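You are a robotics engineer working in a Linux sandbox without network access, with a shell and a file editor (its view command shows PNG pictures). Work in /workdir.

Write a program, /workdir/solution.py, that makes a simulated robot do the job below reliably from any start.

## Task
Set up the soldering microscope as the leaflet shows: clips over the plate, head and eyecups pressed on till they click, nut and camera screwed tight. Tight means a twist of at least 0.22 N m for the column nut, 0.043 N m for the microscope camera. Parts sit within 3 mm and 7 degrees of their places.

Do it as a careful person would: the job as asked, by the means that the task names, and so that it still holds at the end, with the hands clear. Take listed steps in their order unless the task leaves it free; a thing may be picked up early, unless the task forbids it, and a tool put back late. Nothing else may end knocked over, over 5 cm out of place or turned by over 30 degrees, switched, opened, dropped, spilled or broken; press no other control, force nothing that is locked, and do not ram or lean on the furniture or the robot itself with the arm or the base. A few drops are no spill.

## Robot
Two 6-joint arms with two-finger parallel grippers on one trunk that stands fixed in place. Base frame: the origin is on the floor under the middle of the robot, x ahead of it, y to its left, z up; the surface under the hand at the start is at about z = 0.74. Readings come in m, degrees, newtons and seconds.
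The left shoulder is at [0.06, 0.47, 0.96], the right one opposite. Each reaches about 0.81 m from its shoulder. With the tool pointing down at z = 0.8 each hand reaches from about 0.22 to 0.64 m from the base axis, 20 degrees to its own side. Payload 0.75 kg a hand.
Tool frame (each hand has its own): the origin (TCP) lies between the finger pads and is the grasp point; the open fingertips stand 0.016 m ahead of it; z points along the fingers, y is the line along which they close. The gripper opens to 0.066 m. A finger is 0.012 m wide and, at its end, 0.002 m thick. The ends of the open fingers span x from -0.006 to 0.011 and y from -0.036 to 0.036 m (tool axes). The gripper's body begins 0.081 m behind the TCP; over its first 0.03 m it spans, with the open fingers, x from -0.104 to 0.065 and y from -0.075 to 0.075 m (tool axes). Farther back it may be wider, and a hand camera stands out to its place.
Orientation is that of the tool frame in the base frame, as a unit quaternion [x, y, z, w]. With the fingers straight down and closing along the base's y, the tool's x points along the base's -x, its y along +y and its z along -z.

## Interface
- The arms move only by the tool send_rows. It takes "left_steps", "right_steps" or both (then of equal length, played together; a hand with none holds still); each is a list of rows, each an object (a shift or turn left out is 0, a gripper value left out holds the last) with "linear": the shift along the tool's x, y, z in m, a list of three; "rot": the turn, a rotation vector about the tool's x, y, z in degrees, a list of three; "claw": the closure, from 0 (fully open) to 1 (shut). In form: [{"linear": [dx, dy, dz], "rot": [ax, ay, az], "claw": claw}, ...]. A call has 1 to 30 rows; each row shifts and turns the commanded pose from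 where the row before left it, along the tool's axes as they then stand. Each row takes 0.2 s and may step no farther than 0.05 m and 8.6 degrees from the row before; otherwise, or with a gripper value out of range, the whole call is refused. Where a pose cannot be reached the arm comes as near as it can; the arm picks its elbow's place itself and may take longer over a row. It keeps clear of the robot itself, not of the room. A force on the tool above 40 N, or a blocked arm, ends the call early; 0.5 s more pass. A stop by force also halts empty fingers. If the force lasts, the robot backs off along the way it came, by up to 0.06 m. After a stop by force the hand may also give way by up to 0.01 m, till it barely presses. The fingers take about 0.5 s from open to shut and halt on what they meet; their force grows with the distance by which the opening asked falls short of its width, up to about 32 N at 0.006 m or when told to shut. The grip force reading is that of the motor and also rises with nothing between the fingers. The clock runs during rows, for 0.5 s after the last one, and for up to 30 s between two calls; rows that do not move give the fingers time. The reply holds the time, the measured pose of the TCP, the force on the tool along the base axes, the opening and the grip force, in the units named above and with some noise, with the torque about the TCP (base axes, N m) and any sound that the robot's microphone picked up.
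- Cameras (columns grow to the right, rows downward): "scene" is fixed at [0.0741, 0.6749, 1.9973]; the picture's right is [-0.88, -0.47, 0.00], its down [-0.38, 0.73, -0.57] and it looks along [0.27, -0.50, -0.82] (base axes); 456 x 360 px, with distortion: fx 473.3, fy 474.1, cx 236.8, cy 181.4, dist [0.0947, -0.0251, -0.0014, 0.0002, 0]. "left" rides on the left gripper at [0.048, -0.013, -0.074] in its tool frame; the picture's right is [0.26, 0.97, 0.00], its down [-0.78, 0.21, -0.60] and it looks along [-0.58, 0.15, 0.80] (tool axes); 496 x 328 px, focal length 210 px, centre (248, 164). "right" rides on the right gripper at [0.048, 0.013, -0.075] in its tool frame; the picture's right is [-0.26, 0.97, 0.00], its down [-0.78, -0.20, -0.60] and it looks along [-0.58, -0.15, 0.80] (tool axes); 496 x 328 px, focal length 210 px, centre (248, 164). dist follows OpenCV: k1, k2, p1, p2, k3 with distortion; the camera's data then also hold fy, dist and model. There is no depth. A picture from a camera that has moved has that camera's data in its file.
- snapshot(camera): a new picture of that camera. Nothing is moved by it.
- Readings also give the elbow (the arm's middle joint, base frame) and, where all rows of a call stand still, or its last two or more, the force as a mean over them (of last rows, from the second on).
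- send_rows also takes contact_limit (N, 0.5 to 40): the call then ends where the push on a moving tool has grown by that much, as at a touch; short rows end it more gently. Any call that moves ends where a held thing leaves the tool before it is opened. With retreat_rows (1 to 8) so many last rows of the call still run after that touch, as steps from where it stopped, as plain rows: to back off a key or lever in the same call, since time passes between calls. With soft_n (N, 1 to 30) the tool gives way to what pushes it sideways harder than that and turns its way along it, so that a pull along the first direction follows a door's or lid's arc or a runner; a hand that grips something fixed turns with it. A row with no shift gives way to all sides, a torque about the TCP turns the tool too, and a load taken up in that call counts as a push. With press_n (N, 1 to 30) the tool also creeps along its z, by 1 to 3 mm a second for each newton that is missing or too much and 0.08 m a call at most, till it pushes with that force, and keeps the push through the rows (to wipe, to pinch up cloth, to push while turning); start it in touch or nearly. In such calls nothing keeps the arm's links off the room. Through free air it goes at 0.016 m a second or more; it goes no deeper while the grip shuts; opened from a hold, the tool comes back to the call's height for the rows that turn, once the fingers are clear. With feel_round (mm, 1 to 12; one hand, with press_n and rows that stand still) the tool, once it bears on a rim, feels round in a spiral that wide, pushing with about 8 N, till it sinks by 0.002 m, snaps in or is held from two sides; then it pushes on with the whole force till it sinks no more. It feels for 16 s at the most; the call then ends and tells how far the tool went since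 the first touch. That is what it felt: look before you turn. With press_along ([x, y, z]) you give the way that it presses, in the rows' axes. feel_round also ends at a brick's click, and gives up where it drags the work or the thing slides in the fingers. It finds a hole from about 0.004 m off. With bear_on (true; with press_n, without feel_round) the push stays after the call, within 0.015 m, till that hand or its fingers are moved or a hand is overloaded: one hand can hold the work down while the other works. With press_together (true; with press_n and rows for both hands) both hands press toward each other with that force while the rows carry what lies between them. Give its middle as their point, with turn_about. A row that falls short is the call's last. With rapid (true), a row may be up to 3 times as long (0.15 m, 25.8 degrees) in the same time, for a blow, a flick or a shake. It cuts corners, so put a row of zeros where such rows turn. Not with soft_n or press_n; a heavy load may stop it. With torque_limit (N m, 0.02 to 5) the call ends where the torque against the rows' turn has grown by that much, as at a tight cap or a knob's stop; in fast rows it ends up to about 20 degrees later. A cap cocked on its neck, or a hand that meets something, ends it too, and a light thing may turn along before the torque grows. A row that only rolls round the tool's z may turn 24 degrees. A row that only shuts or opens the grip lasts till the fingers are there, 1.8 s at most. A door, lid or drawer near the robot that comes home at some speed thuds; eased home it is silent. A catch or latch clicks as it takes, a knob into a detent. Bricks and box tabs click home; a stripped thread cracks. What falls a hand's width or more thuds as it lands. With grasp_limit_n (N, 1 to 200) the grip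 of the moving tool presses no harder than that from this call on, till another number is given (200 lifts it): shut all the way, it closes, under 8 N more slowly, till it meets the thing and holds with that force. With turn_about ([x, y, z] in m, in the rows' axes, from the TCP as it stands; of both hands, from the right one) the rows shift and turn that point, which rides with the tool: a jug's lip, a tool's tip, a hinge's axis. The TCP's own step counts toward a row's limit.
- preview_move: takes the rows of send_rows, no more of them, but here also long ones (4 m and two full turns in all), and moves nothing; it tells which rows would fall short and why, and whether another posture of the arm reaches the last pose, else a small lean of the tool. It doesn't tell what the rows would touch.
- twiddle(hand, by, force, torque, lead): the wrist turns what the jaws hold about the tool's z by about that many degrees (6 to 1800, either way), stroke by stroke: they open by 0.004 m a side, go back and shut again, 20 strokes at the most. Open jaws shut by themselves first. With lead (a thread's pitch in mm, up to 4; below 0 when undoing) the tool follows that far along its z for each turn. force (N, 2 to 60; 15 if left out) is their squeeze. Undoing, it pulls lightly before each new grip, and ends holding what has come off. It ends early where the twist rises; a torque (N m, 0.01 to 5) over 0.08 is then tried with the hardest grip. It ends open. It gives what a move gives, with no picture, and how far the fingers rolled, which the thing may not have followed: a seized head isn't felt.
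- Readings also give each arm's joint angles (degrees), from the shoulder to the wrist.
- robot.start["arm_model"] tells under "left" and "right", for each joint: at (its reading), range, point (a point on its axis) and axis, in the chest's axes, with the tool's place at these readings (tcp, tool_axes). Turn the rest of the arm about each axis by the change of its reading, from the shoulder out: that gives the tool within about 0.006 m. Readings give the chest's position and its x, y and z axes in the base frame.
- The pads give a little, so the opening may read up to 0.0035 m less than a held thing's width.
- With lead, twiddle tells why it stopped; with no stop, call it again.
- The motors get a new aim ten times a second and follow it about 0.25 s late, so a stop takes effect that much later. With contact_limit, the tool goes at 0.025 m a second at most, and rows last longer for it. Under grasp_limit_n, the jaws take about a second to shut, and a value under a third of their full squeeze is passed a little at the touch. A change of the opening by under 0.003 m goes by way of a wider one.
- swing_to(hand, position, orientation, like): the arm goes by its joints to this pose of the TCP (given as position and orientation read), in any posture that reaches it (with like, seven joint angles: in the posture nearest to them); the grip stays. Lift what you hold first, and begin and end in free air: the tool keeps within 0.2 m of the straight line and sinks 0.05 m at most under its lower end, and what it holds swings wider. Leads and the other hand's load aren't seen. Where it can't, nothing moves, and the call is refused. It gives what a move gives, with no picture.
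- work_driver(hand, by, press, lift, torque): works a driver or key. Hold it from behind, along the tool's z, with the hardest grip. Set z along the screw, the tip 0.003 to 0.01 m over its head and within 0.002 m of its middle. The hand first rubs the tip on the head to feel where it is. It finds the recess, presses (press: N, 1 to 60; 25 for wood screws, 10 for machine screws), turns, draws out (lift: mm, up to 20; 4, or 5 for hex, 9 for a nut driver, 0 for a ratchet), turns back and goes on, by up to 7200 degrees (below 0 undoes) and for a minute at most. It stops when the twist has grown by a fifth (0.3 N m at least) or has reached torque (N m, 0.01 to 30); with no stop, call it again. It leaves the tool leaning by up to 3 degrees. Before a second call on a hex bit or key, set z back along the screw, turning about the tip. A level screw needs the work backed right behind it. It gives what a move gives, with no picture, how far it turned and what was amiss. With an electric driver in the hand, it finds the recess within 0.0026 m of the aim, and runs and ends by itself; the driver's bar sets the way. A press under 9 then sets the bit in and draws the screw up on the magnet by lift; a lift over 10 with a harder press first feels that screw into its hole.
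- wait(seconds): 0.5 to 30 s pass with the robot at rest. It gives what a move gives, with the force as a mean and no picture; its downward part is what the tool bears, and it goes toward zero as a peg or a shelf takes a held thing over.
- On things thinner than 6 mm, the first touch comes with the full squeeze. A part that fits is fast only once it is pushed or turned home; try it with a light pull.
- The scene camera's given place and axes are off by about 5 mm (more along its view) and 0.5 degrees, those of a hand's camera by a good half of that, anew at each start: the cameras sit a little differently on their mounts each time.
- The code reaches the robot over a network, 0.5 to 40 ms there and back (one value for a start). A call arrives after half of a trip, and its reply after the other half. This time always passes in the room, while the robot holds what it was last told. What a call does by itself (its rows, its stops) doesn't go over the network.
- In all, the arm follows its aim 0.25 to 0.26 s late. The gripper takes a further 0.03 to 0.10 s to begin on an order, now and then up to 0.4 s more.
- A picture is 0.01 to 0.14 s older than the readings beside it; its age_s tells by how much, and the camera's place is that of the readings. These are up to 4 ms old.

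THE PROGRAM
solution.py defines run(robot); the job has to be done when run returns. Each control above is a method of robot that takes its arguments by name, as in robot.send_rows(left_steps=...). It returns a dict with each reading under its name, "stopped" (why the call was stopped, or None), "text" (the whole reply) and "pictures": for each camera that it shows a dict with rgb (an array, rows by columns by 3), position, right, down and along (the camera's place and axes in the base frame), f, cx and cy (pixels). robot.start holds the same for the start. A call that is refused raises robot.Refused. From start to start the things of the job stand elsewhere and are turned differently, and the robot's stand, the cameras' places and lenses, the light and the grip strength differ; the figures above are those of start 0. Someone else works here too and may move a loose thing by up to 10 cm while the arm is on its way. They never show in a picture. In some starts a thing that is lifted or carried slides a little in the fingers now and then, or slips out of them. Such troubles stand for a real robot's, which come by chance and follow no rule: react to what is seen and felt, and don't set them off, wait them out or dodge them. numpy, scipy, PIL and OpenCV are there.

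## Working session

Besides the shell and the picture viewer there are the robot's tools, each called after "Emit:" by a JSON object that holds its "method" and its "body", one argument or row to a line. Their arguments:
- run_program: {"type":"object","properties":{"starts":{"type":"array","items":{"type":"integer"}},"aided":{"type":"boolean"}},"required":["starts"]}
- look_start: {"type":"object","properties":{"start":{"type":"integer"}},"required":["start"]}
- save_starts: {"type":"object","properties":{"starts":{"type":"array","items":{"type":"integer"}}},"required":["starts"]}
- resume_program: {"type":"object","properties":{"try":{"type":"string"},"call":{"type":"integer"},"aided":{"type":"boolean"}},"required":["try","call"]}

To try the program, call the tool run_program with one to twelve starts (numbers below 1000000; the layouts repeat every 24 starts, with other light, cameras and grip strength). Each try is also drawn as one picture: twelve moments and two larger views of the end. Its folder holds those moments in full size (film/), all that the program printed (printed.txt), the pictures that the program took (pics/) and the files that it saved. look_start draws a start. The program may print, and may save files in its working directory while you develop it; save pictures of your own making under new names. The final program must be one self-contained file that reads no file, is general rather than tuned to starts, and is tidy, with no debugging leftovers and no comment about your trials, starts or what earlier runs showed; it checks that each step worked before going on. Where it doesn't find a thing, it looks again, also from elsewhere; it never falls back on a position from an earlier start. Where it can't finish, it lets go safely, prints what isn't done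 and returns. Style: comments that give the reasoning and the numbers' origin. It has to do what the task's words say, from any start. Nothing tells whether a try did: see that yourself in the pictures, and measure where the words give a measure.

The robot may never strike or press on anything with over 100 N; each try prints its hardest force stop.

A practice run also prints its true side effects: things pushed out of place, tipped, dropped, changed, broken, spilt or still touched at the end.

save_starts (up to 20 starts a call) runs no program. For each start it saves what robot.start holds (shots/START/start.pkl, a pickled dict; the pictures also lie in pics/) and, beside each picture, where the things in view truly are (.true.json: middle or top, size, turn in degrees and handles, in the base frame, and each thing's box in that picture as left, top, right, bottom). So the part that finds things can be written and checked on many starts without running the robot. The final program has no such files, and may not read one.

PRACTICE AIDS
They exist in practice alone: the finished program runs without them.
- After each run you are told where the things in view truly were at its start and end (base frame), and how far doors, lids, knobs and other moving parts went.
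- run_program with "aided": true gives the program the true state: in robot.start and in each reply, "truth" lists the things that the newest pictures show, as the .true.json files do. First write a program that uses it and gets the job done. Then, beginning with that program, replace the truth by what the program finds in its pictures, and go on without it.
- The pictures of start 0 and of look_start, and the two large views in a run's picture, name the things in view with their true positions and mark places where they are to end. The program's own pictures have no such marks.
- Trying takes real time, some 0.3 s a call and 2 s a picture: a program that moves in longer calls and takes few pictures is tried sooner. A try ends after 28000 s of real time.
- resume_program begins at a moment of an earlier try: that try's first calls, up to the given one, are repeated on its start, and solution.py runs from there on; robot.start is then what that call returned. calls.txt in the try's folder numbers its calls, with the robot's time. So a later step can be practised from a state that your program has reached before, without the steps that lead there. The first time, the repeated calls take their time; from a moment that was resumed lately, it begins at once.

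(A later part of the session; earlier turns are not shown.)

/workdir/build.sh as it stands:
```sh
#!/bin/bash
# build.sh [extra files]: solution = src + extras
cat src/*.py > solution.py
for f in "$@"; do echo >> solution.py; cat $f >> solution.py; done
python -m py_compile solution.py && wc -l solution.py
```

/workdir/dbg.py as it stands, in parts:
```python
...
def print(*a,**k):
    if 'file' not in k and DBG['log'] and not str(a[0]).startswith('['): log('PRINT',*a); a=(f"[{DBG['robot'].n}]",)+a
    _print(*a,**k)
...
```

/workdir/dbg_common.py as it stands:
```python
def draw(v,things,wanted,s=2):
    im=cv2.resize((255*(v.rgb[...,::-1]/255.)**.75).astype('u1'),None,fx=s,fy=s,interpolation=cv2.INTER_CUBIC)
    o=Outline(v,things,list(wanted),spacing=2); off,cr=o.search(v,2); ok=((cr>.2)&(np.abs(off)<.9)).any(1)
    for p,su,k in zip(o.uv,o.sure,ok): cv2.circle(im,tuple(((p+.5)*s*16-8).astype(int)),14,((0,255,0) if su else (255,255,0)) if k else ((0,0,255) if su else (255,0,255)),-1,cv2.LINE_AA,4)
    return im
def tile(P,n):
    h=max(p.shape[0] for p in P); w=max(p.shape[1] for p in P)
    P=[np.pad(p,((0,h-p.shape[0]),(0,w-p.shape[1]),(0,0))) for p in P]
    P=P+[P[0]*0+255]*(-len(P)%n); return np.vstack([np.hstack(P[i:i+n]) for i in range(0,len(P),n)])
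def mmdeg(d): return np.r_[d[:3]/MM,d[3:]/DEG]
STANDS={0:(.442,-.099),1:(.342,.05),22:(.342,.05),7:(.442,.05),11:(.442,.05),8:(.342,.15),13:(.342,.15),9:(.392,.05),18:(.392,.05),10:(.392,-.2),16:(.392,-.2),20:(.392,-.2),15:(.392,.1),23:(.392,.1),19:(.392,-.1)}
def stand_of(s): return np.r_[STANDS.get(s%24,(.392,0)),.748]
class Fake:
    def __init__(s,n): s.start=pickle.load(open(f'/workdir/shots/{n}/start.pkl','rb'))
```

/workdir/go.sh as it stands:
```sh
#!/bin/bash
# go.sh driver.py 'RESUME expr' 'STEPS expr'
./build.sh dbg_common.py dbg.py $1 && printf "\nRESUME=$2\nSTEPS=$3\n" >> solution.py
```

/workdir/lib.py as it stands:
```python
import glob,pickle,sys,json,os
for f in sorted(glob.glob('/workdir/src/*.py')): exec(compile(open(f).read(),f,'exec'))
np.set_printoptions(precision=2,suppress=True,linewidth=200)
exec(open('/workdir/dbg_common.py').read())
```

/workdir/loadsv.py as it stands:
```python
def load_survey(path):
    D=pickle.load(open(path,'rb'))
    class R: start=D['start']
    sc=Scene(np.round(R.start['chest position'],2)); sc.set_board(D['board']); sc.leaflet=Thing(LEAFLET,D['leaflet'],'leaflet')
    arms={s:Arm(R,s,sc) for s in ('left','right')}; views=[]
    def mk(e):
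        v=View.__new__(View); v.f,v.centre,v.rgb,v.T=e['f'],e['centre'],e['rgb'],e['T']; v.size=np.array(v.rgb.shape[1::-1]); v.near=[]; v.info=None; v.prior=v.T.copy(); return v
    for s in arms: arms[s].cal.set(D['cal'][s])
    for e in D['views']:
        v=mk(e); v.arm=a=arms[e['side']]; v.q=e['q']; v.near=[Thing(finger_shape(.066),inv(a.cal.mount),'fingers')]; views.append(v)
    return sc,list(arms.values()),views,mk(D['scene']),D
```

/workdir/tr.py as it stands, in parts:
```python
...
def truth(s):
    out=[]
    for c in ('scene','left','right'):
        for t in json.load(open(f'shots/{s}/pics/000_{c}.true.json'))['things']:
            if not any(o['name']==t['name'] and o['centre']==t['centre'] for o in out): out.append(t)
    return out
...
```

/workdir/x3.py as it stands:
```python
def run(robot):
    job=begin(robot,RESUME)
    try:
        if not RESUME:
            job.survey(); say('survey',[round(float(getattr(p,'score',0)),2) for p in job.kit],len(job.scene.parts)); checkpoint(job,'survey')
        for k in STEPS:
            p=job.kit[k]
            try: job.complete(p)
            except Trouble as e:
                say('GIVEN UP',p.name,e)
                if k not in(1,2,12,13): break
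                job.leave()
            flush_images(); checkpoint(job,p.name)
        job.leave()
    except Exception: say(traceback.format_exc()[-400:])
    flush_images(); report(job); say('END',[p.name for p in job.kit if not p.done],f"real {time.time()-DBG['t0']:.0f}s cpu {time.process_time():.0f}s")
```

Emit:
{"method": "run_program", "body": {
  "starts": [1,5,6,12],
  "aided": true
}}

```text
start 1: the program ran to its end; ended at 1449 s after 898 calls; force stops 0; side effects: none; picture: runs/051_start1/film.png
truly, at the start (base frame, m): stage plate middle [0.232, 0.245, 0.753], turned -33.0 degrees; stage clip middle [0.424, 0.498, 0.745], turned -155.0 degrees; stage clip middle [0.242, 0.367, 0.753], turned 44.0 degrees; long spacer middle [0.477, 0.178, 0.785], turned -9.0 degrees; focus arm middle [0.394, 0.286, 0.773], turned -90.0 degrees; red collar middle [0.311, 0.21, 0.754], turned 102.0 degrees; ring light middle [0.252, 0.43, 0.762], turned 162.0 degrees; zoom body middle [0.533, 0.01, 0.785], turned -167.0 degrees; eyepiece middle [0.372, -0.28, 0.773], turned -45.0 degrees; eyepiece middle [0.336, -0.097, 0.773], turned -67.0 degrees; camera adapter middle [0.209, -0.163, 0.776], turned 75.0 degrees; column nut middle [0.329, 0.468, 0.748], turned 105.0 degrees; microscope head middle [0.465, -0.25, 0.784], turned 145.0 degrees; eyecup middle [0.306, -0.336, 0.754], turned 136.0 degrees; eyecup middle [0.229, -0.275, 0.756], turned 87.0 degrees; microscope camera middle [0.616, -0.073, 0.761], turned -125.0 degrees
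truly, at the end (base frame, m): stage plate middle [0.303, 0.052, 0.773], turned 84.0 degrees; stage clip middle [0.32, 0.085, 0.776], turned -27.0 degrees; stage clip middle [0.319, 0.017, 0.776], turned -153.0 degrees; long spacer middle [0.407, 0.051, 0.819], turned 89.0 degrees; focus arm middle [0.349, 0.052, 0.882], turned -91.0 degrees; red collar middle [0.408, 0.051, 0.913], turned 89.0 degrees; ring light middle [0.302, 0.053, 0.865], turned 133.0 degrees; zoom body middle [0.308, 0.053, 0.891], turned -93.0 degrees; eyepiece middle [0.27, 0.087, 0.996], turned 4.0 degrees; eyepiece middle [0.265, 0.025, 0.996], turned -22.0 degrees; camera adapter middle [0.312, 0.053, 0.994], turned 38.0 degrees; column nut middle [0.407, 0.051, 0.927], turned -140.0 degrees; microscope head middle [0.293, 0.054, 0.964], turned -95.0 degrees; eyecup middle [0.257, 0.088, 1.019], turned -40.0 degrees; eyecup middle [0.252, 0.026, 1.019], turned 105.0 degrees; microscope camera middle [0.312, 0.053, 1.038], turned -38.0 degrees
[87] survey [1.08, 0.87, 0.79, 1.17, 0.96, 1.03, 0.81, 0.94, 1.01, 0.94, 1.0, 0.99, 1.09, 1.04, 0.88, 0.9] 16
[898] END [] real 2546s cpu 280s

start 5: the program ran to its end; ended at 967 s after 494 calls; force stops 0; side effects: none; picture: runs/051_start5/film.png
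truly, at the start (base frame, m): stage plate middle [0.397, 0.344, 0.753], turned -57.0 degrees; stage clip middle [0.514, 0.421, 0.745], turned 70.0 degrees; stage clip middle [0.248, 0.356, 0.752], turned 11.0 degrees; long spacer middle [0.315, 0.373, 0.785], turned -23.0 degrees; focus arm middle [0.618, 0.023, 0.769], turned 83.0 degrees; red collar middle [0.376, 0.115, 0.754], turned 163.0 degrees; ring light middle [0.487, 0.231, 0.762], turned 117.0 degrees; zoom body middle [0.663, -0.166, 0.785], turned -179.0 degrees; eyepiece middle [0.292, 0.136, 0.773], turned 55.0 degrees; eyepiece middle [0.446, -0.321, 0.773], turned 34.0 degrees; camera adapter middle [0.317, -0.323, 0.776], turned -6.0 degrees; column nut middle [0.474, 0.31, 0.756], turned -17.0 degrees; microscope head middle [0.563, -0.326, 0.78], turned -166.0 degrees; eyecup middle [0.352, -0.179, 0.756], turned 92.0 degrees; eyecup middle [0.33, -0.391, 0.752], turned -58.0 degrees; microscope camera middle [0.41, -0.22, 0.769], turned -38.0 degrees
truly, at the end (base frame, m): stage plate middle [0.353, 0.001, 0.773], turned -156.0 degrees; stage clip middle [0.37, 0.034, 0.776], turned -24.0 degrees; stage clip middle [0.369, -0.033, 0.776], turned -153.0 degrees; long spacer middle [0.457, 0.001, 0.819], turned 0.0 degrees; focus arm middle [0.618, 0.023, 0.769], turned 83.0 degrees; red collar middle [0.376, 0.115, 0.754], turned 163.0 degrees; ring light middle [0.487, 0.231, 0.762], turned 117.0 degrees; zoom body middle [0.663, -0.166, 0.785], turned -179.0 degrees; eyepiece middle [0.292, 0.136, 0.773], turned 55.0 degrees; eyepiece middle [0.446, -0.321, 0.773], turned 34.0 degrees; camera adapter middle [0.317, -0.323, 0.776], turned -6.0 degrees; column nut middle [0.474, 0.31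, 0.756], turned -17.0 degrees; microscope head middle [0.563, -0.326, 0.78], turned -166.0 degrees; eyecup middle [0.352, -0.179, 0.756], turned 92.0 degrees; eyecup middle [0.33, -0.391, 0.752], turned -59.0 degrees; microscope camera middle [0.41, -0.22, 0.769], turned -38.0 degrees
[91] survey [1.15, 0.83, 0.72, 1.04, 1.03, 0.9, 0.97, 1.01, 1.0, 1.0, 0.96, 0.92, 1.02, 0.98, 0.91, 1.02] 16
[286] Trying again: no hand can take the focus arm where it lies.
[286] Trying again: no hand can take the focus arm where it lies.
[286] Trying again: no hand can take the focus arm where it lies.
[322] Trying again: no hand can take the focus arm where it lies.
[322] Trying again: no hand can take the focus arm where it lies.
[322] Trying again: no hand can take the focus arm where it lies.
[356] Trying again: no hand can take the focus arm where it lies.
[356] Trying again: no hand can take the focus arm where it lies.
[356] Trying again: no hand can take the focus arm where it lies.
[390] Trying again: no hand can take the focus arm where it lies.
[390] Trying again: no hand can take the focus arm where it lies.
[390] Trying again: no hand can take the focus arm where it lies.
[424] Trying again: no hand can take the focus arm where it lies.
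[424] Trying again: no hand can take the focus arm where it lies.
[424] Trying again: no hand can take the focus arm where it lies.
[458] Trying again: no hand can take the focus arm where it lies.
[458] Trying again: no hand can take the focus arm where it lies.
[458] Trying again: no hand can take the focus arm where it lies.
[492] Trying again: no hand can take the focus arm where it lies.
[492] Trying again: no hand can take the focus arm where it lies.
[492] GIVEN UP focus arm no hand can take the focus arm where it lies
[494] END ['focus arm', 'red collar', 'column nut', 'ring light', 'zoom body', 'microscope head', 'eyepiece', 'eyepiece', 'eyecup', 'eyecup', 'camera adapter', 'microscope camera'] real 1424s cpu 321s

start 6: the program ran to its end; ended at 946 s after 484 calls; force stops 0; side effects: none; picture: runs/051_start6/film.png
truly, at the start (base frame, m): stage plate middle [0.273, 0.169, 0.753], turned -74.0 degrees; stage clip middle [0.414, 0.305, 0.753], turned -43.0 degrees; stage clip middle [0.272, 0.347, 0.753], turned -74.0 degrees; long spacer middle [0.382, 0.121, 0.785], turned -175.0 degrees; focus arm middle [0.444, 0.236, 0.773], turned -90.0 degrees; red collar middle [0.583, 0.074, 0.746], turned 117.0 degrees; ring light middle [0.398, 0.394, 0.76], turned 82.0 degrees; zoom body middle [0.631, -0.132, 0.766], turned -89.0 degrees; eyepiece middle [0.336, -0.361, 0.773], turned -171.0 degrees; eyepiece middle [0.274, -0.347, 0.773], turned -10.0 degrees; camera adapter middle [0.316, -0.157, 0.776], turned 133.0 degrees; column nut middle [0.526, 0.355, 0.756], turned -83.0 degrees; microscope head middle [0.452, -0.324, 0.784], turned 119.0 degrees; eyecup middle [0.678, -0.176, 0.748], turned 97.0 degrees; eyecup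 middle [0.259, -0.134, 0.756], turned -122.0 degrees; microscope camera middle [0.341, -0.303, 0.769], turned 28.0 degrees
truly, at the end (base frame, m): stage plate middle [0.352, 0.001, 0.773], turned 12.0 degrees; stage clip middle [0.369, 0.035, 0.776], turned -26.0 degrees; stage clip middle [0.369, -0.033, 0.776], turned -153.0 degrees; long spacer middle [0.457, 0.001, 0.819], turned -179.0 degrees; focus arm middle [0.399, 0.001, 0.881], turned -90.0 degrees; red collar middle [0.583, 0.074, 0.746], turned 117.0 degrees; zoom body middle [0.631, -0.132, 0.766], turned -89.0 degrees; eyepiece middle [0.336, -0.361, 0.773], turned -171.0 degrees; eyepiece middle [0.274, -0.347, 0.773], turned -10.0 degrees; camera adapter middle [0.316, -0.157, 0.776], turned 133.0 degrees; column nut middle [0.526, 0.355, 0.756], turned -83.0 degrees; microscope head middle [0.452, -0.324, 0.784], turned 119.0 degrees; eyecup middle [0.678, -0.176, 0.748], turned 97.0 degrees; eyecup middle [0.259, -0.134, 0.756], turned -122.0 degrees; microscope camera middle [0.341, -0.303, 0.769], turned 28.0 degrees; folded teal t-shirt middle [0.422, 0.781, 0.769], turned -89.0 degrees
[86] survey [1.06, 0.78, 0.73, 1.04, 0.88, 0.96, 0.89, 0.85, 1.05, 0.89, 0.93, 0.98, 1.01, 0.9, 1.02, 0.99] 16
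[280] Trying again: no hand can take the red collar where it lies.
[280] Trying again: no hand can take the red collar where it lies.
[280] Trying again: no hand can take the red collar where it lies.
[313] Trying again: no hand can take the red collar where it lies.
[313] Trying again: no hand can take the red collar where it lies.
[313] Trying again: no hand can take the red collar where it lies.
[347] Trying again: no hand can take the red collar where it lies.
[347] Trying again: no hand can take the red collar where it lies.
[347] Trying again: no hand can take the red collar where it lies.
[381] Trying again: no hand can take the red collar where it lies.
[381] Trying again: no hand can take the red collar where it lies.
[381] Trying again: no hand can take the red collar where it lies.
[415] Trying again: no hand can take the red collar where it lies.
[415] Trying again: no hand can take the red collar where it lies.
[415] Trying again: no hand can take the red collar where it lies.
[448] Trying again: no hand can take the red collar where it lies.
[448] Trying again: no hand can take the red collar where it lies.
[448] Trying again: no hand can take the red collar where it lies.
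[482] Trying again: no hand can take the red collar where it lies.
[482] Trying again: no hand can take the red collar where it lies.
[482] GIVEN UP red collar no hand can take the red collar where it lies
[484] END ['red collar', 'column nut', 'ring light', 'zoom body', 'microscope head', 'eyepiece', 'eyepiece', 'eyecup', 'eyecup', 'camera adapter', 'microscope camera'] real 1378s cpu 292s

start 12: the program ran to its end; ended at 1539 s after 967 calls; force stops 0; side effects: none; picture: runs/051_start12/film.png
truly, at the start (base frame, m): stage plate middle [0.27, 0.193, 0.753], turned -42.0 degrees; stage clip middle [0.348, 0.327, 0.753], turned 89.0 degrees; stage clip middle [0.267, 0.351, 0.753], turned 164.0 degrees; long spacer middle [0.602, -0.092, 0.757], turned 178.0 degrees; focus arm middle [0.444, 0.236, 0.773], turned -90.0 degrees; red collar middle [0.28, 0.442, 0.746], turned -108.0 degrees; ring light middle [0.381, 0.437, 0.754], turned -159.0 degrees; zoom body middle [0.426, -0.16, 0.793], turned 16.0 degrees; eyepiece middle [0.323, -0.164, 0.773], turned -16.0 degrees; eyepiece middle [0.577, -0.25, 0.765], turned -46.0 degrees; camera adapter middle [0.386, -0.443, 0.768], turned 85.0 degrees; column nut middle [0.499, 0.366, 0.756], turned 166.0 degrees; microscope head middle [0.445, -0.286, 0.784], turned 100.0 degrees; eyecup middle [0.251, -0.134, 0.756], turned -2.0 degrees; eyecup middle [0.546, -0.003, 0.753], turned -161.0 degrees; microscope camera middle [0.284, -0.332, 0.769], turned 80.0 degrees
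truly, at the end (base frame, m): stage plate middle [0.355, 0.003, 0.773], turned 41.0 degrees; long spacer middle [0.46, 0.003, 0.819], turned 179.0 degrees; focus arm middle [0.402, 0.004, 0.882], turned -91.0 degrees; red collar middle [0.46, 0.003, 0.913], turned -1.0 degrees; ring light middle [0.355, 0.006, 0.865], turned -151.0 degrees; zoom body middle [0.361, 0.006, 0.891], turned -93.0 degrees; eyepiece middle [0.323, 0.04, 0.996], turned 51.0 degrees; eyepiece middle [0.318, -0.022, 0.996], turned 52.0 degrees; camera adapter middle [0.365, 0.005, 0.994], turned -82.0 degrees; column nut middle [0.46, 0.003, 0.927], turned 69.0 degrees; microscope head middle [0.346, 0.007, 0.964], turned -95.0 degrees; eyecup middle [0.31, 0.041, 1.019], turned -15.0 degrees; eyecup middle [0.305, -0.021, 1.019], turned -94.0 degrees; microscope camera middle [0.365, 0.005, 1.038], turned 177.0 degrees; folded teal t-shirt middle [0.422, 0.781, 0.769], turned -89.0 degrees; folded teal t-shirt middle [0.418, 0.771, 0.749], turned -91.0 degrees
[91] survey [1.1, 0.87, 0.76, 0.98, 0.88, 0.93, 0.99, 0.93, 0.77, 0.7, 0.9, 0.89, 0.84, 0.91, 0.83, 0.99] 16
[164] Trying again: as it is held, the stage clip cannot be put there.
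[204] Trying again: there is no room for the fingers beside the stage clip.
[967] END [] real 2677s cpu 342s
```

```bash
cd /workdir; ls runs/051_start5/pics | head -5; ls runs/051_start5/*.pkl runs/051_start6/*.pkl; cat t17.py; python - <<'E'
import cv2,glob,numpy as np
P=[]
for s in (5,6):
    f=sorted(glob.glob(f'runs/051_start{s}/pics/*scene.png'))[-1]; im=cv2.imread(f); P.append(cv2.resize(im,None,fx=2,fy=2,interpolation=cv2.INTER_CUBIC))
cv2.imwrite('v/a.jpg',np.hstack(P))
E
```

```text
000_left.json
000_left.png
000_right.json
000_right.png
000_scene.json
runs/051_start5/ck_116.pkl
runs/051_start5/ck_177.pkl
runs/051_start5/ck_258.pkl
runs/051_start5/ck_286.pkl
runs/051_start5/ck_91.pkl
runs/051_start5/obs.pkl
runs/051_start6/ck_111.pkl
runs/051_start6/ck_139.pkl
runs/051_start6/ck_226.pkl
runs/051_start6/ck_254.pkl
runs/051_start6/ck_280.pkl
runs/051_start6/ck_86.pkl
runs/051_start6/obs.pkl
exec(open('lib.py').read()); exec(open('loadsv.py').read())
def dry(sc,parts,rng):
    for p in parts:
        t=time.time(); out=[]
        for k in range(6):
            try: m=next_move(sc,p,rng,[])
            except Trouble as e: out.append('NONE'); break
            out.append(f"{m.arm.side[0]} {m.cost:.1f} lean {m.grasp.lean}"); m.part.T=m.target.T@m.given; out[-1]+='' if m.part is p else ' '+m.part.name
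            if m.final: break
        p.T=p.seat
        if len(out)>1 or out[0]=='NONE': print(f'   {p.name[-7:]} {time.time()-t:.0f}s',' > '.join(out),end=';')
if __name__=='__main__':
  for s in map(int,sys.argv[1:]):
    sc,arms,views,sv,D=load_survey(f'sv/{s}.pkl'); sc.arms=arms; rng=np.random.default_rng(0)
    parts=kit(sc.stand)
    for p,(n,T) in zip(parts,pickle.load(open(f'sv/{s}_parts.pkl','rb'))): p.T=T
    sc.parts=list(parts); print('\nstart',s); dry(sc,parts,rng)
```

View /workdir/v/a.jpg

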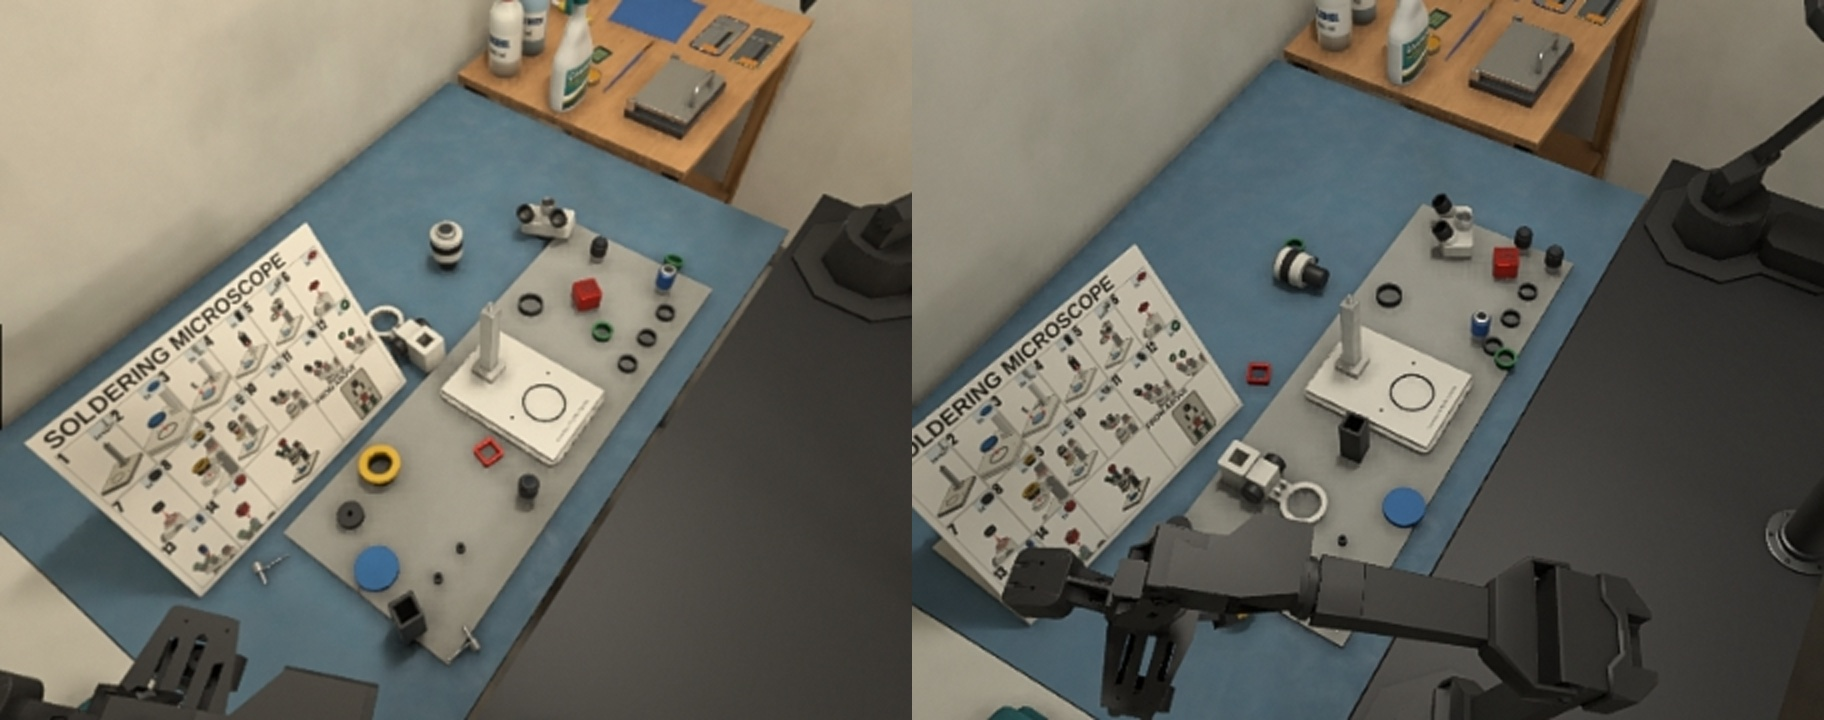

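```bash
cd /workdir; ls runs/051_start6/pics | grep scene; ls shots; cat tr.py; python - <<'E'
from tr import truth
for x in truth(6): print(x)
E
ls sv
```

```text
000_scene.json
000_scene.png
007_scene.json
007_scene.png
0
1
10
11
12
13
14
15
16
17
18
19
2
20
21
22
23
3
4
5
6
7
8
9
import json,glob
def truth(s):
    out=[]
    for c in ('scene','left','right'):
        for t in json.load(open(f'shots/{s}/pics/000_{c}.true.json'))['things']:
            if not any(o['name']==t['name'] and o['centre']==t['centre'] for o in out): out.append(t)
    return out
if __name__=='__main__':
    from collections import defaultdict
    D=defaultdict(list)
    for s in range(24):
        for t in truth(s): D[t['name']].append((s,t))
    for n,l in D.items():
        print(n,l[0][1]['size'], set(tuple(t['size']) for s,t in l), set(k for s,t in l for k in t))
        print('   '+' | '.join(f"{s}:{t['centre'][0]:.2f},{t['centre'][1]:.2f},{t['centre'][2]:.3f} y{t.get('yaw'):.0f} t{t.get('tilt')}" for s,t in l))
{'name': 'stage plate', 'centre': [0.273, 0.169, 0.753], 'size': [0.06, 0.06, 0.01], 'yaw': -74.0, 'tilt': 0, 'foot_top_z': [0.748, 0.758], 'box': [235, 251, 252, 264]}
{'name': 'stage clip', 'centre': [0.414, 0.305, 0.753], 'size': [0.013, 0.048, 0.032], 'yaw': -43.0, 'tilt': 90, 'foot_top_z': [0.745, 0.761], 'box': [170, 260, 182, 277]}
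{'name': 'stage clip', 'centre': [0.272, 0.347, 0.753], 'size': [0.013, 0.048, 0.032], 'yaw': -74.0, 'tilt': 90, 'foot_top_z': [0.745, 0.761], 'box': [210, 299, 222, 317]}
{'name': 'long spacer', 'centre': [0.382, 0.121, 0.785], 'size': [0.034, 0.034, 0.075], 'yaw': -175.0, 'tilt': 0, 'foot_top_z': [0.748, 0.823], 'box': [213, 205, 229, 232]}
{'name': 'focus arm', 'centre': [0.444, 0.236, 0.773], 'size': [0.07, 0.16, 0.05], 'yaw': -90.0, 'tilt': 0, 'foot_top_z': [0.748, 0.798], 'box': [153, 220, 208, 264]}
{'name': 'red collar', 'centre': [0.583, 0.074, 0.746], 'size': [0.034, 0.034, 0.012], 'yaw': 117.0, 'tilt': 0, 'foot_top_z': [0.74, 0.752], 'box': [167, 181, 179, 193]}
{'name': 'ring light', 'centre': [0.398, 0.394, 0.76], 'size': [0.059, 0.059, 0.029], 'yaw': 82.0, 'tilt': 14, 'foot_top_z': [0.738, 0.782], 'box': [151, 286, 174, 310]}
{'name': 'zoom body', 'centre': [0.631, -0.132, 0.766], 'size': [0.056, 0.069, 0.09], 'yaw': -89.0, 'tilt': 90, 'foot_top_z': [0.732, 0.8], 'box': [180, 124, 207, 144]}
{'name': 'eyepiece', 'centre': [0.336, -0.361, 0.773], 'size': [0.03, 0.03, 0.05], 'yaw': -171.0, 'tilt': 0, 'foot_top_z': [0.748, 0.798], 'box': [301, 113, 311, 128]}
{'name': 'eyepiece', 'centre': [0.274, -0.347, 0.773], 'size': [0.03, 0.03, 0.05], 'yaw': -10.0, 'tilt': 0, 'foot_top_z': [0.748, 0.798], 'box': [316, 122, 326, 138]}
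{'name': 'camera adapter', 'centre': [0.316, -0.157, 0.776], 'size': [0.03, 0.03, 0.056], 'yaw': 133.0, 'tilt': 0, 'foot_top_z': [0.748, 0.804], 'box': [279, 155, 289, 172]}
{'name': 'column nut', 'centre': [0.526, 0.355, 0.756], 'size': [0.038, 0.038, 0.017], 'yaw': -83.0, 'tilt': 0, 'foot_top_z': [0.748, 0.765], 'box': [125, 258, 140, 272]}
{'name': 'microscope head', 'centre': [0.452, -0.324, 0.784], 'size': [0.094, 0.071, 0.072], 'yaw': 119.0, 'tilt': 0, 'foot_top_z': [0.748, 0.82], 'box': [260, 96, 280, 128]}
{'name': 'eyecup', 'centre': [0.678, -0.176, 0.748], 'size': [0.036, 0.034, 0.016], 'yaw': 97.0, 'tilt': 0, 'foot_top_z': [0.74, 0.756], 'box': [186, 119, 197, 126]}
{'name': 'eyecup', 'centre': [0.259, -0.134, 0.756], 'size': [0.036, 0.034, 0.016], 'yaw': -122.0, 'tilt': 0, 'foot_top_z': [0.748, 0.764], 'box': [291, 174, 303, 186]}
{'name': 'microscope camera', 'centre': [0.341, -0.303, 0.769], 'size': [0.04, 0.04, 0.042], 'yaw': 28.0, 'tilt': 0, 'foot_top_z': [0.748, 0.79], 'box': [290, 124, 303, 139]}
0.pkl
0_parts.pkl
15.pkl
15_parts.pkl
17.pkl
17_parts.pkl
20.pkl
20_parts.pkl
21.pkl
21_parts.pkl
4.pkl
4_parts.pkl
9.pkl
9_parts.pkl
```

```bash
cd /workdir; ./go.sh x3.py None '[]'
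```

```text
2773 solution.py
```

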